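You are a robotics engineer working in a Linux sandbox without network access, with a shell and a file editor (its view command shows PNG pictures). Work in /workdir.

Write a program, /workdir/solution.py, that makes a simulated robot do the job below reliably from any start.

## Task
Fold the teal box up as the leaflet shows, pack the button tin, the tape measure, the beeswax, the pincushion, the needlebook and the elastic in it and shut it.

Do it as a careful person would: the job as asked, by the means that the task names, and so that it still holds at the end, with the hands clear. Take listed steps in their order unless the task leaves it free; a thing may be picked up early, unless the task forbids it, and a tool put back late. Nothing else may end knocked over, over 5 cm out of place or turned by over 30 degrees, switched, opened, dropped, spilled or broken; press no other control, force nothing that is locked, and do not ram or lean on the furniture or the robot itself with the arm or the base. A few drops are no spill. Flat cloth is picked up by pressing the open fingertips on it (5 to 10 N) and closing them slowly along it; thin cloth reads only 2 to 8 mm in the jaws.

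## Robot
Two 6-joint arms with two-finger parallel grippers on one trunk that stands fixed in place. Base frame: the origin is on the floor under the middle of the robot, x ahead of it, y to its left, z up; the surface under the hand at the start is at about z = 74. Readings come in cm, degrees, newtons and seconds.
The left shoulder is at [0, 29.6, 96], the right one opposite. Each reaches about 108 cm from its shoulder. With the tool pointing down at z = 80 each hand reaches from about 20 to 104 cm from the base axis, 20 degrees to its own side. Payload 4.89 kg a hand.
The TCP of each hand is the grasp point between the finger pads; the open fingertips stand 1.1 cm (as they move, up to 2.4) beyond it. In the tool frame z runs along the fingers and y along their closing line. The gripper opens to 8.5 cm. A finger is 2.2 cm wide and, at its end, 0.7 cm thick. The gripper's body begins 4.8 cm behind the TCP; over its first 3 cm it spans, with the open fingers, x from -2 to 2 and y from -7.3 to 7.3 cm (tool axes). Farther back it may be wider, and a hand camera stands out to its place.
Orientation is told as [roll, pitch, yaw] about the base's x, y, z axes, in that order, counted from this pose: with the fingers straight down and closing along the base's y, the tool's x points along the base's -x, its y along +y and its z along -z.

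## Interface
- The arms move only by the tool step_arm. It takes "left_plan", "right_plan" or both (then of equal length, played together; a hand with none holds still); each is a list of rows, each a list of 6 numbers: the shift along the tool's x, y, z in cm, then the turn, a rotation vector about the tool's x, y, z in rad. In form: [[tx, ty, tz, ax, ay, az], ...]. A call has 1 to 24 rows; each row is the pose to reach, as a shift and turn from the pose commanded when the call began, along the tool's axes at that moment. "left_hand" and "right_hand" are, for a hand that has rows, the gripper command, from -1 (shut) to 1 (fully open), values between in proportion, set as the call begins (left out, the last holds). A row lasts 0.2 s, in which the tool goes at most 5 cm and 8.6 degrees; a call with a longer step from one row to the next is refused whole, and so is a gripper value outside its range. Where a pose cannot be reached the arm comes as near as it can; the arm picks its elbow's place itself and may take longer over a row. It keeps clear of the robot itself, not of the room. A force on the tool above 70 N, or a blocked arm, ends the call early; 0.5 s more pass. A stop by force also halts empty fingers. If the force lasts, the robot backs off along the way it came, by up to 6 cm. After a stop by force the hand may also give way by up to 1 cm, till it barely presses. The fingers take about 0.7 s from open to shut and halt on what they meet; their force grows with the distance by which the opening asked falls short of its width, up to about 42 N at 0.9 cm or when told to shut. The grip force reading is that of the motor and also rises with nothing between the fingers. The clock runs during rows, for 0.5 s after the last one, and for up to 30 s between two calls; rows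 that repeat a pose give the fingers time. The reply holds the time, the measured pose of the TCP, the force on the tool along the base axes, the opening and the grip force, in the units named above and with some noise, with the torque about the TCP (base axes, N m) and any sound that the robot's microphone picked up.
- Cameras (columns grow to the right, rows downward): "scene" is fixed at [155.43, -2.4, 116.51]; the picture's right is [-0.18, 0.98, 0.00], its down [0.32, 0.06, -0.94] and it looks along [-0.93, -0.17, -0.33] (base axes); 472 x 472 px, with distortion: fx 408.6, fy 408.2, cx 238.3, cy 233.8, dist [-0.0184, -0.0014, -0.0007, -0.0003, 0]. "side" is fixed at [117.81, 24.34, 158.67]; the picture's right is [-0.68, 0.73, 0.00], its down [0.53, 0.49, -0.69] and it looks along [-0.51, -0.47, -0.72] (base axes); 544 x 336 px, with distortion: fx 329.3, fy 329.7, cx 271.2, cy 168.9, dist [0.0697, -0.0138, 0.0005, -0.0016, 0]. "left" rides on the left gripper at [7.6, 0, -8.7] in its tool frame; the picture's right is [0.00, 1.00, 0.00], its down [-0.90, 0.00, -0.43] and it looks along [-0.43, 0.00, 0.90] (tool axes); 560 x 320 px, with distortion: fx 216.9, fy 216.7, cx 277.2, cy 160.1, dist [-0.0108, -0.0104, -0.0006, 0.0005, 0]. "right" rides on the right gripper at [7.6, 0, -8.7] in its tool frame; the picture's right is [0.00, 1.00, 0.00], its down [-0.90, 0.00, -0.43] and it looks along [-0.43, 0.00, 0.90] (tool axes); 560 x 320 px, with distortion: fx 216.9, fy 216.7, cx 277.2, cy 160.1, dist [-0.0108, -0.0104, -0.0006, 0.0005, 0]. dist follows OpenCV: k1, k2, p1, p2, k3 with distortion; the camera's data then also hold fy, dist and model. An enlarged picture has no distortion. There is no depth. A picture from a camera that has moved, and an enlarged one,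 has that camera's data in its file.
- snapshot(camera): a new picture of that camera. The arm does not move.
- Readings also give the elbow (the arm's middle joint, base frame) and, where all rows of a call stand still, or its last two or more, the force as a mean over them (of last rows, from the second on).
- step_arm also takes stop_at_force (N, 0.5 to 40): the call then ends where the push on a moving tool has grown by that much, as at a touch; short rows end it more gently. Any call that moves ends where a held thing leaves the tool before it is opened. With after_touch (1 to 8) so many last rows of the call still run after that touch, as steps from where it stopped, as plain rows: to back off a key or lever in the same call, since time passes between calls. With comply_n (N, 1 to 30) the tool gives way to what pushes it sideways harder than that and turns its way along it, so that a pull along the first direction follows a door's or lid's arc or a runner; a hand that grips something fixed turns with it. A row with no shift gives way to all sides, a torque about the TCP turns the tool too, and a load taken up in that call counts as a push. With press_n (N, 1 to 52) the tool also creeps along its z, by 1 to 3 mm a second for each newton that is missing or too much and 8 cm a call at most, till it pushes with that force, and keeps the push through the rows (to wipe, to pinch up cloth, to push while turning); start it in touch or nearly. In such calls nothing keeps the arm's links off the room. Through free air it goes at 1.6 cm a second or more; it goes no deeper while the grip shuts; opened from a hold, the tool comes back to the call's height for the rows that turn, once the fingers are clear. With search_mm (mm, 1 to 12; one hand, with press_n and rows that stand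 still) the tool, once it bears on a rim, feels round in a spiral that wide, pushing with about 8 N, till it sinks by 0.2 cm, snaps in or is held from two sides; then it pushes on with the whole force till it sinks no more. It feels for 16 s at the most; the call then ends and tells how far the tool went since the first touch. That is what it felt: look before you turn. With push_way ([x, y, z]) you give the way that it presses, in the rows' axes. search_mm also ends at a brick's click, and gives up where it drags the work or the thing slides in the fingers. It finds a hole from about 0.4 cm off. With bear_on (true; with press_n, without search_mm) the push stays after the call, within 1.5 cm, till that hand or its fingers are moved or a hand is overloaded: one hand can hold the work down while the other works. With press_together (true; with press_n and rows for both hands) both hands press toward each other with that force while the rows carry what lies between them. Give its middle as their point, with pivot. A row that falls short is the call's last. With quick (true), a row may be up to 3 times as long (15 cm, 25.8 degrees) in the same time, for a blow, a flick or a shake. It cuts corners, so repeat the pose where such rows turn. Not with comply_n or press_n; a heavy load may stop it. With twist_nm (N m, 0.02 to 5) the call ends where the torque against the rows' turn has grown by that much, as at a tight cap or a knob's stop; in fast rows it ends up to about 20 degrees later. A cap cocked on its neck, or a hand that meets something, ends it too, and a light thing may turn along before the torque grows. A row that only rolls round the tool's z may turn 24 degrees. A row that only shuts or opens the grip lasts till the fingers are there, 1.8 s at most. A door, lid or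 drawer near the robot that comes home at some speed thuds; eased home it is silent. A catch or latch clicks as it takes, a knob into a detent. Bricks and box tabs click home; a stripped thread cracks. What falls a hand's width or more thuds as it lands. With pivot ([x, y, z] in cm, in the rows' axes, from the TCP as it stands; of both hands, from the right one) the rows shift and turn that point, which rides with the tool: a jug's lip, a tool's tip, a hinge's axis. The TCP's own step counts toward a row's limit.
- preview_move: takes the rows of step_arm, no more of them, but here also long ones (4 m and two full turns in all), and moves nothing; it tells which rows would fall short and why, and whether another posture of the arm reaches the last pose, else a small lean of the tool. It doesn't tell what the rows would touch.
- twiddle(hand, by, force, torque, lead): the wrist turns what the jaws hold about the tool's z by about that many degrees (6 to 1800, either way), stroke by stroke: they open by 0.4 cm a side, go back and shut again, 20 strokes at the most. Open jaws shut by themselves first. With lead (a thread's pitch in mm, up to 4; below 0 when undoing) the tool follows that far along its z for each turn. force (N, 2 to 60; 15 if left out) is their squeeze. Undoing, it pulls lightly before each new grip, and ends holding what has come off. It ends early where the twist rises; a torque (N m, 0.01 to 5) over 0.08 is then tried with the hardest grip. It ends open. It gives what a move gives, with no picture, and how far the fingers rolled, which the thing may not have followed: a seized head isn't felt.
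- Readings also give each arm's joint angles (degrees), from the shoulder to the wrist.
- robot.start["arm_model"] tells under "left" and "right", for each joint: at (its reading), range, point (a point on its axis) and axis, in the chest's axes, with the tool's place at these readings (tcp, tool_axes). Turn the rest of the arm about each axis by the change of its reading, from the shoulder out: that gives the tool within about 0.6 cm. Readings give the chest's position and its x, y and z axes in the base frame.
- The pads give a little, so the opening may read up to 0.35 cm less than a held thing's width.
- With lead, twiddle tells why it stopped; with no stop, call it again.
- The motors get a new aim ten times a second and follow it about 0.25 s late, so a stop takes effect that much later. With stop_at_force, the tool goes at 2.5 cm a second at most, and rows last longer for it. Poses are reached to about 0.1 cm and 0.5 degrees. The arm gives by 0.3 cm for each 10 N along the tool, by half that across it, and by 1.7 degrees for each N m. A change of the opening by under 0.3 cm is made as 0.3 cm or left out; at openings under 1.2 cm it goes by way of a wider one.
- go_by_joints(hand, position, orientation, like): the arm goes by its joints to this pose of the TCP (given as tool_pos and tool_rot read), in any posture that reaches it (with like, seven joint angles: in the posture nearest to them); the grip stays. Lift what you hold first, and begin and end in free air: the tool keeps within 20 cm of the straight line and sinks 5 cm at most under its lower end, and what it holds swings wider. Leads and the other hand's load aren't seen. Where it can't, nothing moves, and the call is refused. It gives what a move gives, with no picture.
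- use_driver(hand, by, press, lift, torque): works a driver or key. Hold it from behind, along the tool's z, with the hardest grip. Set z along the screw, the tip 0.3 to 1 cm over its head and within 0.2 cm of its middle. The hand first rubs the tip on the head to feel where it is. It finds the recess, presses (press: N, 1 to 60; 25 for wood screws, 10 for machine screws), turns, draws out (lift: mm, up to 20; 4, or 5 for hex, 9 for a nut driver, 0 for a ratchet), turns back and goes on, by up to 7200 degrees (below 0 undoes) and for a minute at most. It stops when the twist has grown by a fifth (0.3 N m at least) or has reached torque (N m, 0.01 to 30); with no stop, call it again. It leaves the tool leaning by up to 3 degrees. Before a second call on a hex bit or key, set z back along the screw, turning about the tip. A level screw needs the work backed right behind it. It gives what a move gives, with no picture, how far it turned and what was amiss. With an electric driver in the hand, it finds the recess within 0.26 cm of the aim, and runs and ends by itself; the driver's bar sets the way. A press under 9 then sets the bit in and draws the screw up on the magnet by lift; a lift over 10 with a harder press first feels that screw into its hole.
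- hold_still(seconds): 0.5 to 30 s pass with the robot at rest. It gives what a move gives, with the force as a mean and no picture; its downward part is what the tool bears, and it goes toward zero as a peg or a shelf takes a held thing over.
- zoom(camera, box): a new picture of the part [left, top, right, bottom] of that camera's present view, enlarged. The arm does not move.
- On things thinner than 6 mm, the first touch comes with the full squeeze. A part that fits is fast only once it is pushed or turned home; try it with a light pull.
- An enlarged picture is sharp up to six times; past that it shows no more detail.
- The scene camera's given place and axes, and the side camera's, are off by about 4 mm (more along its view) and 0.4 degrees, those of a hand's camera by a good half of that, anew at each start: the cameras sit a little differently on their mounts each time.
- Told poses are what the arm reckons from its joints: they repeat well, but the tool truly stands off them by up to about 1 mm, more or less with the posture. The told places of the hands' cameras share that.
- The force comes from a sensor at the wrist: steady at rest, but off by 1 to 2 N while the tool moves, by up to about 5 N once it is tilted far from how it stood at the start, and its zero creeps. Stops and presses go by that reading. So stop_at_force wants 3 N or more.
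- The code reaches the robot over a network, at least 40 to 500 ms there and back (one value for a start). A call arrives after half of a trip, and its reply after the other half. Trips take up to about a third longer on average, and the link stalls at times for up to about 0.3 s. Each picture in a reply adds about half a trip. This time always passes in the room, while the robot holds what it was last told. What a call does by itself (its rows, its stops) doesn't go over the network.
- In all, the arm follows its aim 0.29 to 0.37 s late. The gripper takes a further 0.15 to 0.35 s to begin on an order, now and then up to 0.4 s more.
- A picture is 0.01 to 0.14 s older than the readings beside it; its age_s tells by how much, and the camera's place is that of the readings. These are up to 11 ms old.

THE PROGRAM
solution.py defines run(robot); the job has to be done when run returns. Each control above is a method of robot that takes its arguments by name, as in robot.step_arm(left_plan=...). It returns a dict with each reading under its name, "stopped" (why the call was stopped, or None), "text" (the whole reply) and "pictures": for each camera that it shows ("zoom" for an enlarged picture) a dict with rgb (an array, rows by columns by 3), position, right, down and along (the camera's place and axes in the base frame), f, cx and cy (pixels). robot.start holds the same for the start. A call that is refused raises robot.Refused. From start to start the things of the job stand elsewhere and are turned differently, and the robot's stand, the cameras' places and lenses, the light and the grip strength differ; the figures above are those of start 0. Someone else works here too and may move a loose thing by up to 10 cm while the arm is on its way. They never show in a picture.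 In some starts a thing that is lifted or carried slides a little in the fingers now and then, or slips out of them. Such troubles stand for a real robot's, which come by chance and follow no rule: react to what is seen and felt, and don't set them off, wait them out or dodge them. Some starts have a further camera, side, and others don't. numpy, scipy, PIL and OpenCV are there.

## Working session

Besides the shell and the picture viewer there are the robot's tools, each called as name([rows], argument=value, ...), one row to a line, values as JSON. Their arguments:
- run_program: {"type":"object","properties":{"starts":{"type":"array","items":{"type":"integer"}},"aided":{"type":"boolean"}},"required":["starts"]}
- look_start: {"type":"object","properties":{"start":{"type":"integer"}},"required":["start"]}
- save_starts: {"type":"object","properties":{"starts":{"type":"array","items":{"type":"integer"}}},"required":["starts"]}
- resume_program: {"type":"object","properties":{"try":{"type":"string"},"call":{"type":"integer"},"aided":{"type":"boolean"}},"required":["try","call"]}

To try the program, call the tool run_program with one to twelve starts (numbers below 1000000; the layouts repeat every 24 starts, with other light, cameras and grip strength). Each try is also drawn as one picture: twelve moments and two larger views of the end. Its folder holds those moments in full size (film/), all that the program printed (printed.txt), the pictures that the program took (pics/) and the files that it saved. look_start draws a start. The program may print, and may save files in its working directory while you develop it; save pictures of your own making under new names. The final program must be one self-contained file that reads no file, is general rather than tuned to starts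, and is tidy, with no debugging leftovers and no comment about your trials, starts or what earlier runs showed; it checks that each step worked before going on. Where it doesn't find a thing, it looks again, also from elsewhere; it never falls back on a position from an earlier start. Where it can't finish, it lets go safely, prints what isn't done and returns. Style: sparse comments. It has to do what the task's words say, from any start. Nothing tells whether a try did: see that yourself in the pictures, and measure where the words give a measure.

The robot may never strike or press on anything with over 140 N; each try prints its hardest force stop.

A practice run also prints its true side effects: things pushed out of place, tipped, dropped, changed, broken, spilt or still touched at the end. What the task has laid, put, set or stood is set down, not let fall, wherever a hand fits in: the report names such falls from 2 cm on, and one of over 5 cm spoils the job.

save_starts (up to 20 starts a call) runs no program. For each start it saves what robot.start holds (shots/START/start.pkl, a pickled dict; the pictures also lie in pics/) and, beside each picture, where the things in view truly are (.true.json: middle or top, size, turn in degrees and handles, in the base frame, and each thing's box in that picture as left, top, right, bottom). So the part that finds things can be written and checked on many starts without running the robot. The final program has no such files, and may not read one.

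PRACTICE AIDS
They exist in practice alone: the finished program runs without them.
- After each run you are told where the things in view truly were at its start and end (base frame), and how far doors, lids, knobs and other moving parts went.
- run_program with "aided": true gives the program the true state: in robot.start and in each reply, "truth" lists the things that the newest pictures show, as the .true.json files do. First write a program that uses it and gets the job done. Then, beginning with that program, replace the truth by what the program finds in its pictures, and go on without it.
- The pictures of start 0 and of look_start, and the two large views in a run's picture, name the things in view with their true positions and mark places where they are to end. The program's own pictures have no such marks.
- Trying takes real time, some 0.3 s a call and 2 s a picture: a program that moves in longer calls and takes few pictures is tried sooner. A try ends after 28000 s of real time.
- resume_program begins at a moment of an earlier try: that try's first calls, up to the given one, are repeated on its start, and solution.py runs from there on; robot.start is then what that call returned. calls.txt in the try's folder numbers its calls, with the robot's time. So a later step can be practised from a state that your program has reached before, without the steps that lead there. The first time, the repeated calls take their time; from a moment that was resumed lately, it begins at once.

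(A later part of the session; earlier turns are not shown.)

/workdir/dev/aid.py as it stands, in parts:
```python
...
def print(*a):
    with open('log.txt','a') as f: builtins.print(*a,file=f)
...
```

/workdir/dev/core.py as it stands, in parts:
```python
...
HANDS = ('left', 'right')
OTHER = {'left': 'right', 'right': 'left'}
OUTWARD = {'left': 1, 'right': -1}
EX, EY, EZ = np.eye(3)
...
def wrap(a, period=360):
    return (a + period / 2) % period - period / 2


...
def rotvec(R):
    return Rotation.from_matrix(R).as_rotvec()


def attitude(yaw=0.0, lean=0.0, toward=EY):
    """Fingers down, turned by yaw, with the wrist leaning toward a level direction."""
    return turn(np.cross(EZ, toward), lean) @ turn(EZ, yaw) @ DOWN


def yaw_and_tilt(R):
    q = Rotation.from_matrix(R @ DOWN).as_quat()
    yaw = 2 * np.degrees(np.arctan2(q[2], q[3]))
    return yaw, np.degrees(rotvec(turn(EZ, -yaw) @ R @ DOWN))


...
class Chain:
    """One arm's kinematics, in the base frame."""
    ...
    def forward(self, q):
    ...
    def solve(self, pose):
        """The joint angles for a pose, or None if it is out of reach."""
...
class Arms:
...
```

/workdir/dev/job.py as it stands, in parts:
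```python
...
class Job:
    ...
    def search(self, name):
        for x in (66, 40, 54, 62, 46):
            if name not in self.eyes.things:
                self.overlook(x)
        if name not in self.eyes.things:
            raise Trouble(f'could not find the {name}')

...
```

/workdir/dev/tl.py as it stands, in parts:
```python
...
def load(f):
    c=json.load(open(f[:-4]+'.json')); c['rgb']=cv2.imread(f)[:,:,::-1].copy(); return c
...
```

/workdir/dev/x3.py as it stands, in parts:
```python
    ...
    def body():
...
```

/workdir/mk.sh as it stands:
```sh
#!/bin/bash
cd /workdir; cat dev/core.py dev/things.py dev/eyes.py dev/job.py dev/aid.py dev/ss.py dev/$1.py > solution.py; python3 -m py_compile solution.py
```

```bash
cd /workdir && cat dev/aid.py dev/x5.py dev/x6.py dev/emb.py dev/fake.py dev/kin.py dev/ed.py
```

```text
import pickle,traceback,builtins
def print(*a):
    with open('log.txt','a') as f: builtins.print(*a,file=f)
def guard(f):
    try: f(); builtins.print('END')
    except Trouble as t: print('TROUBLE',t); builtins.print('TROUBLE',t)
    except Exception as e: print(traceback.format_exc()); builtins.print('CRASH',repr(e))
np.set_printoptions(precision=2,suppress=True,linewidth=200)
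class Spy:
    def __init__(s,robot,n0=0): s._r=robot; s.clock=0; s.start=robot.start; s.n=n0; s.Refused=robot.Refused; s.cams=dict(robot.start.get('pictures',{})); s.th={}
    def __getattr__(s,name):
        f=getattr(s._r,name)
        def call(**k):
            r=s.last=f(**k); s.n+=1; s.clock=r.get('clock') or s.clock
            for t in r.get('truth') or []: s.th[t['name']]=t
            if name=='snapshot': s.cams[k['camera']]=r['pictures'][k['camera']]
            ex=[l for l in r['text'].split('\n') if l and not l.startswith(('clock','left_','right_','chest','left joints','right joints','hardest press','stops so far')) and 'as was asked' not in l]
            if ex and name not in ('zoom','snapshot'): print(' !',s.n,str(ex)[2:150].replace('; the commanded pose is now the measured one',''))
            return r
        return call
TR={'left side':'right side','right side':'left side','left front ear':'right front ear','right front ear':'left front ear','left back ear':'right back ear','right back ear':'left back ear','front wall':'front wall','wall top':'wall top','inner wall':'inner wall','back wall':'back wall','lid':'lid','flap':'lid flap','left wing':'right lid wing','right wing':'left lid wing'}
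SH=dict(zip(TR,'P N PF NF PB NB FW WT IW BW LID FL PW NW'.split()))
PIV={'left side':(0,-9.65),'right side':(0,9.65),'front wall':(8.65,0),'back wall':(-8.65,0)}
def true_state(truth):
    T={t['name']:t for t in truth}; ang={k:T['teal box '+v]['now'] for k,v in TR.items() if 'teal box '+v in T}
    if 'teal box' not in T: return None,ang
    b=T['teal box']; yaw=b['yaw']-90; A=[[0,0]];Q=[b['centre'][:2]]
    for n,p in PIV.items():
        if 'teal box '+n in T: A.append(p);Q.append(T['teal box '+n]['pivot'][:2])
    A=np.array(A,float);Q=np.array(Q); a=A-A.mean(0); q=Q-Q.mean(0)
    if len(A)>2: yaw=np.degrees(np.arctan2((a[:,0]*q[:,1]-a[:,1]*q[:,0]).sum(),(a*q).sum()))
    o=Q.mean(0)-turn(EZ,yaw)[:2,:2]@A.mean(0)
    return Frame([o[0],o[1],74.07],yaw),ang
LEVEL=[1]; JOB=[None]
_shot,_follow,_list,_init=Eyes.shot,Eyes.follow,Eyes.list_things,Job.__init__
def _ji(s,r): _init(s,r); JOB[0]=s; s.eyes.shown={}
Job.__init__=_ji
def keep(e,p,tag):
    r=p.reply; pic=dict(r['pictures'][p.camera]); cv2.imwrite('L%03d.png'%p.n,pic.pop('rgb')[:,:,::-1])
    pickle.dump(dict(cam=p.camera,tag=tag,pic=pic,truth=r.get('truth'),state=e.state.copy(),before=e.before.copy(),cast=p.cast,table=e.table and (e.table.origin,e.table.yaw),reply={k:v for k,v in r.items() if k.startswith(HANDS)}),open('L%03d.pkl'%p.n,'wb'))
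def _s(e,camera):
    p=_shot(e,camera); p.reply=e.robot.last; p.n=e.robot.n; keep(e,p,'shot'); return p
def _f(e,p):
    keep(e,p,'look'); ok=_follow(e,p); sp=e.robot; b,a=true_state(p.reply.get('truth') or [])
    ch={k:v for k,v in e.angles.items() if abs(v-e.shown.get(k,0))>3.5 or abs(v-a.get(k,v))>5}; e.shown.update(ch)
    print(sp.n,'t%.0f'%sp.clock,'' if ok else 'DISAGREE','%.2f'%e.wrong[-1],e.table.local(e.box.origin)[:2].round(1),'%.1f'%wrap(e.box.yaw-e.table.yaw),' '.join('%s=%.0f%s'%(SH[k],v,'(%.0f)'%a[k] if abs(v-a.get(k,v))>3 else '') for k,v in ch.items()),
      'ERR %s %.1f'%(b.local(e.box.origin)[:2],e.box.yaw-b.yaw) if b and (np.abs(b.local(e.box.origin)[:2]).max()>.25 or abs(e.box.yaw-b.yaw)>1) else '')
    pickle.dump(dict(state=e.state,casts=e.casts,table=(e.table.origin,e.table.yaw),things={k:tuple(v) for k,v in e.things.items()},sureness=e.sureness,job={k:v for k,v in vars(JOB[0]).items() if k in('front_hand','holding','headroom')},wp=JOB[0].workplace and JOB[0].workplace.origin),open('S%03d.pkl'%p.n,'wb'))
    return ok
def _l(e,p):
    keep(e,p,'things'); _list(e,p); T={t['name']:t for t in p.reply.get('truth') or []}; o=''
    for n,sc in e.scores.items():
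        if n in e.things and sc>.45 and e.sureness[n]==sc:
            er=np.r_[(e.things[n].point-T[n]['centre'])[:2],wrap(e.things[n].yaw-T[n]['yaw'],180)*(THINGS[n].length>0)] if n in T else np.zeros(3)
            o+=' %s%.0f%s'%(n[:2],sc*100,er.round(1) if (abs(er)>[.6,.6,8]).any() else '')
    print(e.robot.n,'things',o) if LEVEL[0]>0 else 0
Eyes.shot,Eyes.follow,Eyes.list_things=_s,_f,_l
def dbg(job,hand,tag,level=0):
    if level>LEVEL[0]: return
    a=job.arms; b=job.box; sp=a.robot
    print(sp.n,hand[0],tag,b.local(a.tip(hand)).round(1),'F',(a.force(hand)@b.axes).round(0),'w',a.width(hand),'H%.0f'%a.force(OTHER[hand])[2])
def view(job,cam,P,rad,name):
    sp=job.arms.robot
    if cam not in sp.cams: sp.snapshot(camera=cam)
    c=sp.cams[cam]; d=np.asarray(P,float)-c['position']; z=d@c['along']; u,v=c['f']*(d@c['right'])/z+c['cx'],c['f']*(d@c['down'])/z+c['cy']; h,w=c['rgb'].shape[:2]
    a=c['f']*rad/z; b=a*w/h
    r=sp.zoom(camera=cam,box=[int(x) for x in [max(0,u-b),max(0,v-a),min(w,u+b),min(h,v+a)]])
    im=r['pictures']['zoom']['rgb'][:,:,::-1].copy(); cv2.putText(im,'%d %s'%(sp.n,name),(4,16),0,.55,(0,0,255),2)
    cv2.imwrite('v%03d.png'%sp.n,im)
    return r
def resume(robot,n,S):
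    job=Job(Spy(robot,n)); e=job.eyes; e.state=np.array(S['state']); e.before=e.state.copy(); e.casts={k:np.array(v) for k,v in S['casts'].items()}; e.table=Frame(*S['table'])
    e.things={k:Seen(np.array(v[0]),v[1]) for k,v in S['things'].items()}; e.sureness=dict(S['sureness']); vars(job).update(S['job']); e.state[6]>80 and e.lock_tray(); job.workplace=Frame(S['wp'],e.table.yaw)
    return job
def show(job,hand,tag,P=(0,0,3),rad=13,cam='side',only=None):
    r=view(job,cam,job.box.world(P),rad,tag); b,a=true_state(r['truth'])
    dbg(job,hand,tag+' '+' '.join('%s=%.0f'%(SH[k],v) for k,v in a.items() if (SH[k] in only if only else abs(v)>.6))+(' box%s'%job.box.local(b.origin)[:2].round(1) if b else ''))
def run(robot):
    job=Job(Spy(robot)); guard(lambda:job.work(job.steps()))
_go=Arms.go
def run(robot):
    job=pickup(robot); LEVEL[0]=2; arms=job.arms
    def see(tag):
        cam='side' if 'side' in robot.start.get('pictures',{}) or SIDE else 'scene'
        r=view(job,cam,job.box.local(arms.tip('right'))*0+job.box.world(job.box.local(arms.tip('right'))),8,tag); b,a=true_state(r['truth'])
        dbg(job,'right',tag+' '+' '.join('%s=%.0f'%(SH[k],v) for k,v in a.items() if SH[k] in ('BW','LID','FL')))
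    def go(s,hand,*way,**k):
        if len(way)>20:
            for i in range(0,len(way),3): _go(s,hand,*way[i:i+3],**k); see(str(i))
            raise Trouble('enough')
        return _go(s,hand,*way,**k)
    Arms.go=go
    guard(lambda:job.shut_lid(0))
SIDE=3
# emb.py out run:call[:Scall] ...  -> SS={clock:(n,S)} for resumed experiments
import sys,pickle,numpy as np,glob
def pl(v):
    if isinstance(v,dict): return {k:pl(x) for k,x in v.items()}
    if isinstance(v,(tuple,list)): return tuple(pl(x) for x in v)
    if isinstance(v,(np.ndarray,np.generic)): return np.round(v,4).tolist()
    return v
SS={}
for a in sys.argv[1:]:
    a=a.split(':'); r,n=a[0],int(a[1]); m=int(a[2]) if len(a)>2 else n
    clock=[float(l.split()[1]) for l in open(f'/workdir/runs/{r}/calls.txt') if l.split()[0]==str(n)][0]
    SS[clock]=(n,pl(pickle.load(open(f'/workdir/runs/{r}/S{m:03d}.pkl','rb'))))
open('/workdir/dev/ss.py','w').write('SS='+repr(SS)+'\ndef pickup(robot):\n    k=min(SS,key=lambda c:abs(c-robot.start["clock"])); return resume(robot,*SS[k])\n')
# dry run: perfect arms, no physics; checks reach, row limits and clearances.  fake.py START [every]
import time,pickle,sys,json,glob,os,inspect
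exec(''.join(open('/workdir/dev/%s.py'%n).read() for n in ('core','things','eyes','job','aid')))
print=builtins.print; LEVEL[0]=-1; V=len(sys.argv)>3; EVERY=int(sys.argv[2]) if len(sys.argv)>2 else 3
def spheres(ch,q):
    c,C,pts,ax=ch.forward(q); el,w1,w2=pts[2],pts[3],pts[4]; wc=c-24.2*C[:,2]; out=[]
    def seg(a,b,r):
        for t in np.linspace(0,1,max(2,int(np.linalg.norm(b-a)/2.5))): out.append(np.r_[a+(b-a)*t,r])
    lat=(w2-w1)/np.linalg.norm(w2-w1); d=(wc-w2)/np.linalg.norm(wc-w2)
    seg(el,w1,4.2); seg(w1-1.5*lat,w2,4.2); seg(w2-1.5*d,wc,4.2); seg(wc-1.5*C[:,2],c-9*C[:,2],4.0)
    seg(c-9.6*C[:,2]+7.3*C[:,0],c-9.6*C[:,2]-3.4*C[:,0],2.4); seg(c-6*C[:,2]+5*C[:,1],c-6*C[:,2]-5*C[:,1],2.3); seg(c-6*C[:,2],c+1*C[:,2],1.5)
    return np.array(out)
def gap(A,B): return (np.linalg.norm(A[:,None,:3]-B[None,:,:3],axis=2)-A[:,None,3]-B[None,:,3]).min()
LF=np.array([[x,-58.5+13.5*t,74+26.5*t,0] for x in np.arange(27,69.1,2) for t in np.linspace(0,1,14)]+[[x,-39.3-9*t,74+19*t,0] for x in (36,60) for t in np.linspace(0,1,10)]+[[x,-38-13.5*t,74+26.5*t,0] for x in np.arange(71,114.1,2) for t in np.linspace(0,1,14)])+[-20.8,-1.7,-74.07,0]
class Fake:
    class Refused(Exception): pass
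    def __init__(s,n):
        s.start=pickle.load(open(f'/workdir/shots/{n}/start.pkl','rb')); s.r=dict(s.start); s.r['text']=''; s.t=0; s.a=Arms(s); s.log={}; s.k=0; s.th={}; s.n=0; s.cams={}
        s.truth=list({t['name']:t for f in glob.glob(f'/workdir/shots/{n}/pics/*.true.json') for t in json.load(open(f))['things']}.values()); s.th={t['name']:t for t in s.truth}
        s.P={h:s.a.pose(h) for h in HANDS}; s.q={h:s.a.chains[h].solve(s.P[h]) for h in HANDS}; s.sp={h:spheres(s.a.chains[h],s.q[h]) for h in HANDS}
    def hold_still(s,seconds): s.t+=seconds; return s.r
    def step_arm(s,**k):
        if time.process_time()-s.__dict__.setdefault('c',time.process_time())>3: print('slow',time.process_time()-s.c,[f.function for f in inspect.stack(0)][3:7])
        try: return s._step(**k)
        finally: s.c=time.process_time()
    def _step(s,**k):
        names=[f.function for f in inspect.stack(0) if f.function not in ('step_arm','_step','play','move','go','<module>','work','ensure','action','<lambda>','feel')]; tag='<'.join(names[:3])
        L=s.log.setdefault(tag,[99,99,99,0,0]); s.r=dict(s.r); s.r['stopped']=None; hs=[h for h in HANDS if h+'_plan' in k]; P0=dict(s.P); n=len(k[hs[0]+'_plan']); assert n<=24
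        for i in range(n):
            s.k+=1
            for h in hs:
                row=np.array(k[h+'_plan'][i]); p,R=P0[h]; new=(p+R@row[:3],R@Rotation.from_rotvec(row[3:]).as_matrix())
                assert np.linalg.norm(new[0]-s.P[h][0])<5 and np.degrees(np.linalg.norm(rotvec(new[1].T@s.P[h][1])))<8.6
                s.P[h]=new
                if s.k%EVERY and i<n-1: continue
                q=s.a.chains[h].solve(new)
                if q is None or abs(q[5])>175 or abs(q[5]-s.q[h][5])>90: L[3]+=1; V and print(tag,h,job.table.local(new[0]).round(0),np.round(np.hstack(yaw_and_tilt(new[1]))),None if q is None else q.round(0),s.q[h][5].round(0))
                if q is not None: s.q[h]=q; s.sp[h]=spheres(s.a.chains[h],q); L[2]=min(L[2],q[2])
            if s.k%EVERY and i<n-1: continue
            if job.table is None: continue
            lf=LF.copy(); lf[:,:3]=job.table.world(LF[:,:3]); L[0]=min(L[0],*[gap(s.sp[h],lf) for h in hs]); L[1]=min(L[1],gap(s.sp['left'],s.sp['right']))
        for h in hs:
            s.r[h+'_tool_pos']=s.P[h][0]; s.r[h+'_tool_rot']=Rotation.from_matrix(s.P[h][1]@DOWN).as_euler('xyz',degrees=True); s.r[h+'_joint angles']=np.insert(s.q[h],2,0)
            if h+'_hand' in k: s.r[h+'_grip_width']=(k[h+'_hand']+1)*4.25+0.2
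            s.r[h+'_ft_force']=[0,0,50]
        if k.get('stop_at_force',99)<10:
            h=hs[0]; s.P[h]=(P0[h][0]-2.9*EZ,P0[h][1]); s.r[h+'_tool_pos']=s.P[h][0]; s.r['stopped']='as was asked'
        s.t+=0.2*n+0.8; L[4]+=0.2*n+0.8; s.n+=1; return s.r
Eyes.shot=lambda s,*a,**k:None
Eyes.follow=Eyes.find_blank=Eyes.calibrate=lambda s,*a:True
def gb(e,p):
    T=rb.th; yaw=wrap(T['elastic']['yaw']-177); f=Frame(np.r_[T['elastic']['centre'][:2],74.07],yaw); e.table=Frame(f.world([20.8-93,1.7+13,0]),yaw); e.box=true_state(rb.truth)[0]; return True
Eyes.get_bearings=gb
def lt(e,p): e.things.update({n:Seen(np.r_[rb.th[n]['centre'][:2],74.7],rb.th[n]['yaw']*(THINGS[n].length>0)) for n in THINGS})
Eyes.list_things=lt
_put=Job.put
def put(s,h,n,g):
    _put(s,h,n,g); rb.th[n].update(centre=s.spot(n),yaw=s.placing_yaw(h,n))
Job.put=put
Job.bear=lambda s,h,p,f:s.arms.go(h,p(0))
Job.catch_edge=lambda s,*a:(0,0,0.6)
Job.seat_front=lambda s,h:None
_cg=Job.choose_grasp
def cg(s,h,n,seen):
    r=_cg(s,h,n,seen); print(n,np.round(r),s.arms.chains[h].solve(s.reaching(seen.point,*r[:3])).round(0)) if V else 0; return r
Job.choose_grasp=cg
_ac=Arms.across
def ac(s,h,a,b):
    if s.chains[h].solve(b) is None: print('NOREACH',h,job.table.local(b[0]).round(1),np.round(np.hstack(yaw_and_tilt(job.table.axes.T@b[1]))),[f.function for f in inspect.stack(0)][2:6])
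    return _ac(s,h,a,b)
Arms.across=ac
rb=Fake(int(sys.argv[1])); job=Job(rb)
job.recover=lambda:sys.exit()
try: job.work(job.steps()[:2 if os.environ.get('ONLY') else 99])
except Trouble as t: print('TROUBLE',t,[f.name for f in traceback.extract_tb(t.__traceback__)])
print('time %.0f calls %d'%(rb.t,rb.n))
for t,L in rb.log.items():
    if L[0]<3.5 or L[1]<4 or L[2]<12 or L[3]: print('%-45s leaflet %.1f arms %.1f elbow %.0f unreachable %d'%(t,*L[:4]))
# dev-only arm kinematics and clearance
import pickle,numpy as np,sys
from scipy.spatial.transform import Rotation as Ro
exec(open('/workdir/dev/old/core.py').read())
S=pickle.load(open('/workdir/shots/14/start.pkl','rb')); J=[0,1,3,4,5,6]
def fk(h,q):
    m=S['arm_model'][h]; R=np.eye(3); t=np.zeros(3); pts=[];ax=[]
    for k,j in enumerate(J):
        p=R@np.array(m['point'][j])+t; a=R@np.array(m['axis'][j]); a/=np.linalg.norm(a); pts.append(p); ax.append(a)
        Q=turn(a,q[k]-m['at'][j]); R=Q@R; t=Q@(t-p)+p
    o=np.array([0,0,96.])
    return R@np.array(m['tcp'])+t+o,R@np.array(m['tool_axes']).T,np.array(pts)+o,np.array(ax)
def ik(h,p,R,q=None):
    m=S['arm_model'][h]
    if q is None: q=np.array([m['at'][j] for j in J])
    q=q.copy(); lo,hi=np.array([m['range'][j] for j in J]).T
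    for i in range(200):
        c,C,pts,ax=fk(h,q); e=np.r_[p-c,30*Ro.from_matrix(R@C.T).as_rotvec()]
        n=np.linalg.norm(e)
        if n<0.02: return q
        if n>8: e*=8/n
        Jm=np.c_[np.cross(ax,c-pts),30*ax].T
        q=np.clip(q+np.degrees(np.linalg.solve(Jm.T@Jm+0.5*np.eye(6),Jm.T@e)),lo,hi)
    return None
def spheres(h,q):
    c,C,pts,ax=fk(h,q); el,w1,w2=pts[2],pts[3],pts[4]; wc=c-24.2*C[:,2]; out=[]
    def seg(a,b,r):
        for t in np.linspace(0,1,max(2,int(np.linalg.norm(b-a)/2))): out.append(np.r_[a+(b-a)*t,r])
    lat=(w2-w1)/np.linalg.norm(w2-w1); d=(wc-w2)/np.linalg.norm(wc-w2)
    seg(el,w1,4.2); seg(w1-1.5*lat,w2,4.2); seg(w2-1.5*d,wc,4.2); seg(wc-1.5*C[:,2],c-9*C[:,2],4.0)
    seg(c-9.6*C[:,2]+7.3*C[:,0],c-9.6*C[:,2]-3.4*C[:,0],2.4); seg(c-6*C[:,2]+5*C[:,1],c-6*C[:,2]-5*C[:,1],2.3); seg(c-6*C[:,2],c+1*C[:,2],1.5)
    return np.array(out)
def gap(A,B): return (np.linalg.norm(A[:,None,:3]-B[None,:,:3],axis=2)-A[:,None,3]-B[None,:,3]).min()
def leaflet():
    P=[[x,-39.3+(-45+39.3)*t,74+26.5*t,0] for x in np.arange(27,69.1,2) for t in np.linspace(0,1,14)]
    P+=[[x,-38-14*t,74+25*t,0] for x in np.arange(70,112.1,2) for t in np.linspace(0,1,14)]
    return np.array(P)
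LF=leaflet()
# table frame -> base frame for three stands
STANDS={'n':Frame([0,0,0],0),'x5':Frame([-5,0,0],0),'y5':Frame([0,5,0],0),'xy5':Frame([-5,5,0],0),'t':Frame([0,10,0],-45)}
def solve(h,p,R,stand):
    f=STANDS[stand]; q=ik(h,f.local(p),f.axes.T@R)
    if q is None: return None
    s=spheres(h,q); s[:,:3]=f.world(s[:,:3]); return s
def check(box,poses,stand):
    s={h:solve(h,*box.pose(*a),stand) for h,a in poses.items()}
    if any(v is None for v in s.values()): return ' X:'+''.join(h[0] for h,v in s.items() if v is None)+'   '
    return '%3.0f/%-3.0f'%(min(gap(v,LF) for v in s.values()),gap(s['left'],s['right']) if len(s)>1 else 99)
def sub(f,a,b):
    f='/workdir/dev/'+f+'.py'; s=open(f).read(); assert s.count(a)==1,(f,a,s.count(a)); open(f,'w').write(s.replace(a,b))
def between(f,a,b,new):
    f='/workdir/dev/'+f+'.py'; s=open(f).read(); i=s.index(a); j=s.index(b,i+1) if b else len(s); open(f,'w').write(s[:i]+new+s[j:])
```

```bash
cd /workdir && for s in 17 5 8; do echo == $s; grep -n "robot's body" -B2 -A3 runs/054_start$s/log.txt | cut -c1-260 | head -24; done; ls runs/054_start5 | head -20; ls runs/054_start5/film
```

```text
== 17
21-173 t443  0.00 [36.4 -8.7] -0.2 IW=90(85) 
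22-188 t486  0.00 [35.9 -8.8] -0.6 PF=90 NW=99 
23: ! 197 left hand out of reach, approached as far as the arm can: row 2 (row 2: the arm would meet the robot's body; short by 0.4 cm and 2.0 degrees)"]
24-fold the left wing: the left hand fell short
25-202 t516  0.01 [35.8 -8.8] -0.6  
26: ! 208 left hand out of reach, approached as far as the arm can: row 2 (row 2: the arm would meet the robot's body; short by 0.5 cm and 2.0 degrees)"]
27: ! 209 left hand out of reach, approached as far as the arm can: row 1 (row 1: the arm would meet the robot's body; short by 0.3 cm and 0.0 degrees)"]
28-fold the left wing: the left hand fell short
29-214 t540  0.00 [35.8 -8.7] -0.6  
30: ! 221 left hand out of reach, approached as far as the arm can: row 2 (row 2: the arm would meet the robot's body; short by 0.5 cm and 2.0 degrees)"]
31-fold the left wing: the left hand fell short
32-226 t563  0.01 [35.8 -8.8] -0.6  
33: ! 233 left hand out of reach, approached as far as the arm can: row 2 (row 2: the arm would meet the robot's body; short by 0.5 cm and 2.0 degrees)"]
34-fold the left wing: the left hand fell short
35-238 t587  0.00 [35.8 -8.8] -0.7  
36-Trying to fold the lid's wings and flap: could not fold the left wing
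37: ! 246 left hand out of reach, approached as far as the arm can: row 7 (row 7: the arm would meet the robot's body; short by 0.6 cm and 0.0 degrees)"]
38: ! 247 left hand out of reach, approached as far as the arm can: row 1 (row 1: the arm would meet the robot's body; short by 0.4 cm and 0.0 degrees)"]
39: ! 248 left hand out of reach, approached as far as the arm can: row 2 (row 2: the arm would meet the robot's body; short by 0.5 cm and 2.0 degrees)"]
40-fold the left wing: the left hand fell short
41-253 t615  0.01 [35.7 -8.8] -0.7  
42: ! 260 left hand out of reach, approached as far as the arm can: row 2 (row 2: the arm would meet the robot's body; short by 0.5 cm and 2.0 degrees)"]
43: ! 261 left hand out of reach, approached as far as the arm can: row 1 (row 1: the arm would meet the robot's body; short by 0.3 cm and 0.0 degrees)"]
44-fold the left wing: the left hand fell short
== 5
21-185 t450  0.00 [39.2 -8.9] 2.0 FL=46 
22-195 t474  0.00 [ 38.8 -11. ] 0.8  
23: ! 200 right hand out of reach, approached as far as the arm can: row 8 (row 8: the arm would meet the robot's body; short by 1.2 cm and 1.0 degrees)"]
24-raise the back wall: the right hand fell short
25-206 t496  0.00 [ 38.7 -11.1] 1.1  
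26: ! 211 right hand out of reach, approached as far as the arm can: row 5 (row 5: the arm would meet the robot's body; short by 0.9 cm and 3.0 degrees)"]
27-raise the back wall: the right hand fell short
28-217 t517  0.00 [ 38.6 -11. ] 1.3  
29: ! 222 right hand out of reach, approached as far as the arm can: row 5 (row 5: the arm would meet the robot's body; short by 0.9 cm and 3.0 degrees)"]
30-raise the back wall: the right hand fell short
31-228 t538  0.00 [ 38.5 -10.9] 1.4  
32: ! 233 right hand out of reach, approached as far as the arm can: row 5 (row 5: the arm would meet the robot's body; short by 0.9 cm and 3.0 degrees)"]
33-raise the back wall: the right hand fell short
34-239 t559  0.00 [ 38.4 -10.9] 1.4  
35-Trying to raise the back wall: could not raise the back wall
36: ! 247 right hand out of reach, approached as far as the arm can: row 5 (row 5: the arm would meet the robot's body; short by 0.9 cm and 3.0 degrees)"]
37-raise the back wall: the right hand fell short
38-253 t584  0.00 [ 38.4 -10.8] 1.5  
39: ! 258 right hand out of reach, approached as far as the arm can: row 5 (row 5: the arm would meet the robot's body; short by 0.9 cm and 3.0 degrees)"]
40-raise the back wall: the right hand fell short
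41-264 t605  0.00 [ 38.4 -10.8] 1.5  
42: ! 269 right hand out of reach, approached as far as the arm can: row 5 (row 5: the arm would meet the robot's body; short by 0.9 cm and 3.0 degrees)"]
43-raise the back wall: the right hand fell short
44-275 t626  0.00 [ 38.3 -10.8] 1.7  
== 8
29-263 t666  0.00 [36.5 -8.4] 1.1 FL=48 
30-275 t691  0.00 [ 36.2 -11.1] 0.9  
31: ! 280 right hand out of reach, approached as far as the arm can: row 9 (row 9: the arm would meet the robot's body; short by 2.3 cm and 0.0 degrees)"]
32-raise the back wall: the right hand fell short
33-286 t712  0.00 [ 36.  -11.1] 0.7  
34: ! 291 right hand out of reach, approached as far as the arm can: row 6 (row 6: the arm would meet the robot's body; short by 2.1 cm and 0.0 degrees)"]
35-raise the back wall: the right hand fell short
36-297 t734  0.00 [ 35.9 -11. ] 0.8  
37: ! 302 right hand out of reach, approached as far as the arm can: row 6 (row 6: the arm would meet the robot's body; short by 2.1 cm and 0.0 degrees)"]
38-raise the back wall: the right hand fell short
39-308 t756  0.00 [ 35.8 -10.9] 0.9  
40: ! 313 right hand out of reach, approached as far as the arm can: row 6 (row 6: the arm would meet the robot's body; short by 2.3 cm and 0.0 degrees)"]
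41-raise the back wall: the right hand fell short
42-320 t778  0.00 [ 35.7 -10.9] 1.0  
43-Trying to raise the back wall: could not raise the back wall
44: ! 328 right hand out of reach, approached as far as the arm can: row 6 (row 6: the arm would meet the robot's body; short by 2.4 cm and 0.0 degrees)"]
45-raise the back wall: the right hand fell short
46-334 t803  0.00 [ 35.6 -10.8] 1.1  
47: ! 339 right hand out of reach, approached as far as the arm can: row 6 (row 6: the arm would meet the robot's body; short by 2.1 cm and 0.0 degrees)"]
48-raise the back wall: the right hand fell short
49-345 t824  0.00 [ 35.6 -10.7] 1.2  
50: ! 350 right hand out of reach, approached as far as the arm can: row 6 (row 6: the arm would meet the robot's body; short by 2.6 cm and 0.0 degrees)"]
51-raise the back wall: the right hand fell short
52-357 t846  0.00 [ 35.4 -10.7] 1.2  
L002.pkl
L002.png
L003.pkl
L003.png
L004.pkl
L004.png
L006.pkl
L006.png
L008.pkl
L008.png
L010.pkl
L010.png
L012.pkl
L012.png
L025.pkl
L025.png
L039.pkl
L039.png
L059.pkl
L059.png
00_0s.png
01_24s.png
02_66s.png
03_93s.png
04_128s.png
05_168s.png
06_237s.png
07_297s.png
08_372s.png
09_467s.png
10_647s.png
11_739s.png
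```

```bash
cd /workdir && grep -l "robot's body" runs/*/log.txt runs/*/printed.txt runs/*/calls.txt 2>/dev/null; python3 - <<'P'
import pickle,numpy as np
S=pickle.load(open('shots/5/start.pkl','rb'))
print(S.keys())
for h in ('left','right'):
    for k,v in S['arm_model'][h].items(): print(h,k,v)
P
```

```text
runs/040_start0/log.txt
runs/044_start0/log.txt
runs/044_start22/log.txt
runs/044_start3/log.txt
runs/044_start7/log.txt
runs/054_start17/log.txt
runs/054_start5/log.txt
runs/054_start8/log.txt
dict_keys(['stopped', 'text', 'clock', 'left_tool_pos', 'left_tool_rot', 'left_ft_force', 'left_ft_torque', 'left_grip_width', 'left_gripper_force', 'left_joint angles', 'left_elbow', 'right_tool_pos', 'right_tool_rot', 'right_ft_force', 'right_ft_torque', 'right_grip_width', 'right_gripper_force', 'right_joint angles', 'right_elbow', 'chest position', 'chest axes', 'pictures', 'arm_model'])
left at [17.7, 9.16, 0.0, 90.94, 100.14, 89.99, 17.72]
left range [[-170.0, 170.0], [-95.0, 112.0], [0.0, 0.0], [2.0, 164.0], [-66.0, 273.0], [-170.0, 170.0], [-175.0, 175.0]]
left point [[6.0, 42.0, 0.0], [1.8, 28.85, 0.0], [1.8, 28.85, 0.0], [12.23, 39.28, 41.96], [49.0, 27.54, 35.08], [45.14, 15.44, 35.08], [54.67, 12.4, 25.09]]
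left axis [[0.0, 0.0, -1.0], [0.304, 0.9527, 0.0], [0.0, 0.0, 0.0], [0.304, 0.9527, 0.0], [-0.304, -0.9527, 0.0], [0.9527, -0.304, 0.0006], [-0.0005, 0.0004, 1.0]]
left slides [False, False, False, False, False, False, False]
left tcp [54.68, 12.39, 10.88]
left tool_axes [[-1.0, -0.0004, -0.0005], [-0.0004, 1.0, -0.0004], [0.0005, -0.0004, -1.0]]
right at [-18.65, -5.54, 0.0, 110.33, 104.79, 90.0, -18.67]
right range [[-170.0, 170.0], [-95.0, 112.0], [0.0, 0.0], [2.0, 164.0], [-66.0, 273.0], [-170.0, 170.0], [-175.0, 175.0]]
right point [[6.0, -42.0, 0.0], [10.41, -28.93, 0.0], [10.41, -28.93, 0.0], [2.33, -40.02, 42.3], [38.24, -52.15, 32.3], [42.31, -40.11, 32.3], [51.78, -43.31, 22.3]]
right axis [[0.0, 0.0, 1.0], [0.3198, 0.9475, 0.0], [0.0, 0.0, 0.0], [0.3198, 0.9475, 0.0], [-0.3198, -0.9475, 0.0], [-0.9475, 0.3198, 0.0], [-0.0001, -0.0001, -1.0]]
right slides [False, False, False, False, False, False, False]
right tcp [51.78, -43.31, 8.09]
right tool_axes [[-1.0, -0.0003, 0.0001], [-0.0003, 1.0, -0.0001], [-0.0001, -0.0001, -1.0]]
```

```bash
cd /workdir && python3 - <<'P'
import cv2,glob,numpy as np
F=['runs/054_start5/film/10_647s.png','runs/054_start8/film/'+sorted(__import__('os').listdir('runs/054_start8/film'))[-2],'runs/054_start17/film/'+sorted(__import__('os').listdir('runs/054_start17/film'))[-2]]
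I=[cv2.imread(f) for f in F]; print([i.shape for i in I])
I=[cv2.resize(i,(int(i.shape[1]*480/i.shape[0]),480)) for i in I]
cv2.imwrite('dev/a.png',np.hstack(I))
P
grep -h "robot's body" runs/040_start0/log.txt runs/044_start{0,22,3,7}/log.txt | cut -c1-160 | head -12
```

```text
[(400, 640, 3), (400, 640, 3), (400, 640, 3)]
 ! 183 right hand out of reach, approached as far as the arm can: row 6 (row 6: the arm would meet the robot's body; short by 1.7 cm and 3.0 degrees)"]
 ! 195 right hand out of reach, approached as far as the arm can: row 6 (row 6: the arm would meet the robot's body; short by 1.9 cm and 3.0 degrees)"]
 ! 207 right hand out of reach, approached as far as the arm can: row 6 (row 6: the arm would meet the robot's body; short by 1.8 cm and 3.0 degrees)"]
 ! 219 right hand out of reach, approached as far as the arm can: row 6 (row 6: the arm would meet the robot's body; short by 1.8 cm and 3.0 degrees)"]
 ! 170 left hand out of reach, approached as far as the arm can: row 16 (row 16: the arm would meet the robot's body; short by 3.4 cm and 0.0 degrees)"]
 ! 180 left hand out of reach, approached as far as the arm can: row 15 (row 15: the arm would meet the robot's body; short by 0.4 cm and 0.0 degrees)"]
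 ! 190 left hand out of reach, approached as far as the arm can: row 15 (row 15: the arm would meet the robot's body; short by 0.4 cm and 0.0 degrees)"]
 ! 200 left hand out of reach, approached as far as the arm can: row 15 (row 15: the arm would meet the robot's body; short by 0.4 cm and 0.0 degrees)"]
 ! 156 left hand out of reach, approached as far as the arm can: row 16 (row 16: the arm would meet the robot's body; short by 3.4 cm and 0.0 degrees)"]
 ! 166 left hand out of reach, approached as far as the arm can: row 16 (row 16: the arm would meet the robot's body; short by 3.4 cm and 0.0 degrees)"]
 ! 176 left hand out of reach, approached as far as the arm can: row 15 (row 15: the arm would meet the robot's body; short by 0.4 cm and 0.0 degrees)"]
 ! 186 left hand out of reach, approached as far as the arm can: row 15 (row 15: the arm would meet the robot's body; short by 0.4 cm and 0.0 degrees)"]
```

View /workdir/dev/a.png

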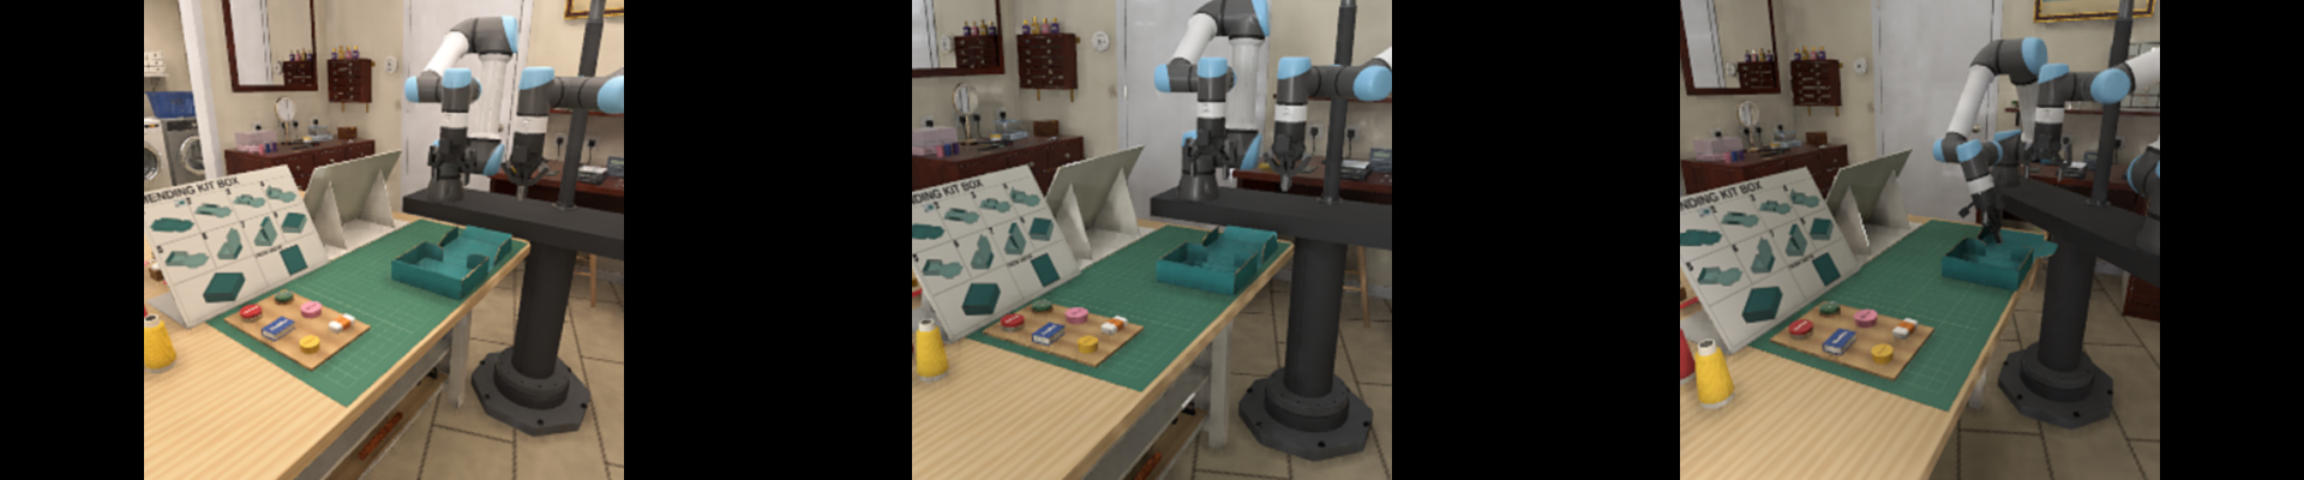

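```bash
cd /workdir && cat > dev/x7.py <<'P'
def run(robot):
    arms=Arms(robot); out=[]; rng=np.random.default_rng(int(abs(robot.start['left_tool_pos'][0])*100))
    first=True
    for i in range(150):
        h=HANDS[i%2]; s=OUTWARD[h]; y=s*rng.uniform(-5,35); z=rng.choice([76.5,78,80,84,90,96]); yaw=rng.choice([0,0,-90,90,-45,45]); lean=rng.choice([0,0,10,20,35]); toward=[-EX,EY,-EY,-EX,EX][rng.integers(5)]
        R=attitude(yaw,lean,toward); p0,R0=arms.aim[h]; o=OTHER[h]
        xs=np.arange(54,11,-2.0)
        P=[np.array([58,y,z+5])]+[np.array([x,y,z]) for x in xs]
        plan={h+'_plan':[np.r_[R0.T@(q-p0),rotvec(R0.T@R)].tolist() for q in P]}
        try: r=robot.preview_move(**plan)
        except robot.Refused as e: builtins.print('refused',e); continue
        if i<2: builtins.print(r['text'][:700])
        out.append((h,P,R,r['text']))
    pickle.dump(out,open('prev.pkl','wb'))
P
./mk.sh x7
```

```text
(no output)
```

run_program(starts=[8])

```text
start 8: the program ran to its end; ended at 14 s after 150 calls; force stops 0; side effects: none; picture: runs/055_start8/film.png
truly, at the start (base frame, cm): teal box middle [68.4, -23.3, 74.3], turned 80.0 degrees; button tin middle [107.0, -36.0, 75.9], turned -180.0 degrees; teal box inside top [68.2, -23.3, 74.4], turned 80.0 degrees; tape measure middle [98.0, -27.0, 75.8], turned -180.0 degrees; beeswax middle [107.0, -18.0, 75.8], turned -180.0 degrees; pincushion middle [98.0, -36.0, 75.9], turned -180.0 degrees; needlebook middle [107.0, -27.0, 75.8], turned -176.0 degrees; elastic middle [98.0, -18.0, 75.8], turned 177.0 degrees; helicopter leaflet middle [53.0, -53.9, 87.3], turned 0.0 degrees; teal box left back ear middle [55.1, -33.4, 74.3], turned to 0.0 degrees (shut 90.0, open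 0.0); teal box left side middle [66.2, -35.4, 74.3], turned to 0.0 degrees (shut 90.0, open 0.0); teal box left lid wing middle [44.3, -30.4, 74.3], turned to 0.0 degrees (shut 90.0, open 0.0); lower rotor middle [67.5, -67.3, 74.7], turned 0.0 degrees; teal box left front ear middle [77.3, -37.4, 74.3], turned to -0.0 degrees (shut 90.0, open 0.0); teal box back wall middle [57.3, -21.3, 74.3], turned to -0.0 degrees (shut 90.0, open 0.0); teal box right lid wing middle [48.3, -8.2, 74.3], turned to 0.0 degrees (shut 90.0, open 0.0)
truly, at the end (base frame, cm): teal box middle [68.4, -23.3, 74.3], turned 80.0 degrees; button tin middle [107.0, -36.0, 75.9], turned -180.0 degrees; teal box inside top [68.2, -23.3, 74.4], turned 80.0 degrees; tape measure middle [98.0, -27.0, 75.8], turned -180.0 degrees; beeswax middle [107.0, -18.0, 75.8], turned -180.0 degrees; pincushion middle [98.0, -36.0, 75.9], turned -180.0 degrees; needlebook middle [107.0, -27.0, 75.8], turned -176.0 degrees; elastic middle [98.0, -18.0, 75.8], turned 177.0 degrees; helicopter leaflet middle [53.0, -53.9, 87.3], turned 0.0 degrees; teal box left back ear middle [55.1, -33.4, 74.3], turned to 0.0 degrees (shut 90.0, open 0.0); teal box left side middle [66.2, -35.4, 74.3], turned to 0.0 degrees (shut 90.0, open 0.0); teal box left lid wing middle [44.3, -30.4, 74.3], turned to 0.0 degrees (shut 90.0, open 0.0); lower rotor middle [67.5, -67.3, 74.7], turned 0.0 degrees; teal box left front ear middle [77.3, -37.4, 74.3], turned to -0.0 degrees (shut 90.0, open 0.0); teal box back wall middle [57.3, -21.3, 74.3], turned to -0.0 degrees (shut 90.0, open 0.0); teal box right lid wing middle [48.3, -8.2, 74.3], turned to 0.0 degrees (shut 90.0, open 0.0)
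truly, parts that move: teal box left back ear turns from 90 (shut) to 0 (open) degrees: 0 at the start, 0 to 0 on the way, 0 at the end; teal box left side turns from 90 (shut) to 0 (open) degrees: 0 at the start, 0 to 0 on the way, 0 at the end; teal box left lid wing turns from 90 (shut) to 0 (open) degrees: 0 at the start, 0 to 0 on the way, 0 at the end; teal box left front ear turns from 90 (shut) to 0 (open) degrees: -0 at the start, -0 to -0 on the way, -0 at the end; teal box back wall turns from 90 (shut) to 0 (open) degrees: -0 at the start, -0 to -0 on the way, -0 at the end; teal box right lid wing turns from 90 (shut) to 0 (open) degrees: 0 at the start, 0 to 0 on the way, 0 at the end
every row is in reach
right hand would fall short: row 15, 16, 17, 18, 19, 20, 21, 22, 23 (row 15: the arm would meet the robot's body; short by 2.0 cm and 0.0 degrees; no clear posture reaches the last pose from here)
```

```bash
cd /workdir && cat > dev/k10.py <<'P'
import pickle,re,sys
exec(open('/workdir/dev/core.py').read())
np.set_printoptions(precision=1,suppress=True,linewidth=200)
S=pickle.load(open('/workdir/shots/8/start.pkl','rb')); C={h:Chain(S,h) for h in HANDS}
D=[]
for h,P,R,t in pickle.load(open('/workdir/runs/055_start8/prev.pkl','rb')):
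    m=re.search(r'\(row (\d+): ([^;]*); short by ([\d.]+) cm',t)
    if not m: D.append((h,P[-1],R,False)); continue
    k=int(m.group(1))-1
    if k<3: continue
    x=P[k][0]+min(2,float(m.group(3)))
    D.append((h,np.r_[x,P[k][1:]],R,True)); 
    if 'body' not in m.group(2): print(t); D.pop()
pickle.dump(D,open('/workdir/dev/body.pkl','wb'))
for h,p,R,hit in sorted(D,key=lambda d:-d[1][0])[:110:3]:
    q=C[h].solve((p,R)); 
    if q is None: print('none'); continue
    pts=C[h].forward(q)[2]; s=np.array([1,OUTWARD[h],1])
    y,t=yaw_and_tilt(R)
    print(h[0],hit,p*s,'yaw',round(wrap(y)*OUTWARD[h]),'z',R[:,2]*s,'cam',(p+R@[7.6,0,-8.7])*s,'q',q[:4].round(0))
P
python3 dev/k10.py
```

```text
right hand would fall short: row 4, 5, 6, 7, 8, 9, 10, 11, 12, 13, 14, 15, 16, 17, 18, 19, 20, 21, 22, 23 (row 4: the arm would meet the other arm; short by 2.0 cm and 0.0 degrees; another posture of the arm reaches the last pose)
right hand would fall short: row 4, 5, 6, 7, 8, 9, 10, 11, 12, 13, 14, 15, 16, 17, 18, 19, 20, 21, 22, 23 (row 4: the arm would meet the other arm; short by 1.0 cm and 0.0 degrees; another posture of the arm reaches the last pose)
l True [41.9 30.2 90. ] yaw 0 z [ 0.6  0.  -0.8] cam [30.7 30.2 92.8] q [ -4.  -9. 159. 185.]
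l True [34.4 22.9 80. ] yaw 0 z [ 0.3  0.  -0.9] cam [24.3 22.9 85.6] q [ 15.  10. 159. 188.]
l True [31.4 34.8 80. ] yaw 90 z [ 0.  0. -1.] cam [31.4 27.2 88.7] q [-15. -10. 159. 149.]
r True [30.6 23.  80. ] yaw 45 z [ 0.  -0.3 -0.9] cam [25.2 20.9 90. ] q [ -6.  -5. 159. 151.]
l True [30.5 32.3 80. ] yaw 45 z [ 0.  0. -1.] cam [25.1 26.9 88.7] q [ -9. -10. 159. 149.]
r True [30.  28.9 76.5] yaw -90 z [ 0. -0. -1.] cam [30.  36.5 85.2] q [ -1.   4. 160. 164.]
l True [29.4 28.3 78. ] yaw 0 z [ 0.  0. -1.] cam [21.8 28.3 86.7] q [  1.  -2. 159. 158.]
r True [28.4 11.3 78. ] yaw 0 z [ 0.6 -0.  -0.8] cam [17.2 11.3 80.8] q [ 50.  30. 152. 206.]
r True [28.  31.8 80. ] yaw 0 z [ 0.   0.2 -1. ] cam [20.4 30.3 88.6] q [  3.  -9. 160. 150.]
l True [27.1 31.7 84. ] yaw -45 z [ 0.  0. -1.] cam [21.7 37.1 92.7] q [ -9. -30. 159. 129.]
l True [25.9 31.6 90. ] yaw 45 z [ 0.2  0.  -1. ] cam [19.1 26.2 97.6] q [-12. -56. 157. 111.]
l True [25.3 -2.9 80. ] yaw -90 z [ 0.6  0.  -0.8] cam [20.3  4.7 87.1] q [ 66.  28. 132. 175.]
l True [24.8 30.1 76.5] yaw 0 z [ 0.   0.3 -0.9] cam [17.2 27.1 84.7] q [ 18.   6. 160. 159.]
r True [24.4 17.  76.5] yaw -45 z [ 0.  -0.2 -1. ] cam [19.  23.8 84.1] q [ 20.   8. 160. 171.]
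r True [23.5  8.9 76.5] yaw 90 z [ 0. -0. -1.] cam [23.5  1.3 85.2] q [ 41.  14. 144. 158.]
r True [23.1 29.6 90. ] yaw -90 z [ 0. -0. -1.] cam [23.1 37.2 98.7] q [ -3. -48. 153. 105.]
r True [22.5 20.3 84. ] yaw 0 z [ 0.2 -0.  -1. ] cam [13.5 20.3 91.2] q [ 28. -20. 159. 148.]
l True [22.4  5.3 78. ] yaw -45 z [ 0.  -0.6 -0.8] cam [17.  14.7 82. ] q [ 26.  27. 159. 203.]
l True [22.  20.2 80. ] yaw -90 z [ 0.   0.3 -0.9] cam [22.  24.4 90.8] q [ 39.   2. 147. 136.]
r True [22.  0. 80.] yaw 90 z [ 0.2 -0.  -1. ] cam [20.5 -7.6 88.6] q [ 56.  16. 134. 156.]
l True [22.  24.6 80. ] yaw -90 z [ 0.   0.2 -1. ] cam [22.  30.6 89.9] q [ 23. -10. 158. 144.]
r True [21.1 -3.2 80. ] yaw 45 z [ 0.3 -0.  -0.9] cam [13.1 -8.5 86.3] q [ 64.  21. 131. 161.]
r True [21.   4.8 78. ] yaw -90 z [-0.6 -0.  -0.8] cam [26.  12.4 85.1] q [ 36.  21. 126. 118.]
l True [20.9 18.8 80. ] yaw 45 z [ 0.  0. -1.] cam [15.5 13.4 88.7] q [ 28.  -7. 157. 150.]
r True [20.5 20.4 78. ] yaw 45 z [-0.6 -0.  -0.8] cam [21.1 15.1 88.2] q [ 15.   9. 143. 118.]
l True [19.  26.2 96. ] yaw -90 z [ 0.  0. -1.] cam [ 19.   33.8 104.7] q [ 10. -53. 145.  92.]
l True [17.8 -3.7 76.5] yaw 0 z [ 0.  0. -1.] cam [10.2 -3.7 85.2] q [ 59.  23. 129. 152.]
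l True [17.5  3.2 80. ] yaw 0 z [ 0.  0. -1.] cam [ 9.9  3.2 88.7] q [ 54.  11. 138. 149.]
l True [17.5 -1.5 78. ] yaw 0 z [ 0.  0. -1.] cam [ 9.9 -1.5 86.7] q [ 58.  19. 132. 150.]
r True [16.  25.6 96. ] yaw 0 z [ 0.2 -0.  -1. ] cam [  7.   25.6 103.2] q [ 20. -63. 149.  95.]
r True [12.8 23.9 84. ] yaw -45 z [-0.6 -0.  -0.8] cam [13.4 29.3 94.2] q [ 12. -17. 151.  99.]
l False [12.   2.1 96. ] yaw 90 z [ 0.2  0.  -1. ] cam [ 10.5  -5.5 104.6] q [ 68.  -9. 128. 122.]
r False [12.   2.6 84. ] yaw 45 z [ 0. -0. -1.] cam [ 6.6 -2.8 92.7] q [ 62.   3. 137. 140.]
l False [12.   6.1 90. ] yaw -90 z [ 0.   0.6 -0.8] cam [ 12.    7.3 101.5] q [ 68.  11. 114.  92.]
r False [12.  14.2 90. ] yaw -45 z [-0.6 -0.  -0.8] cam [ 12.6  19.6 100.2] q [ 31. -13. 138.  94.]
r False [12.  9. 96.] yaw 90 z [ 0. -0. -1.] cam [ 12.    1.4 104.7] q [ 56. -21. 134. 113.]
l False [12.  13.4 90. ] yaw 90 z [ 0.  0. -1.] cam [12.   5.8 98.7] q [ 51. -24. 146. 122.]
```

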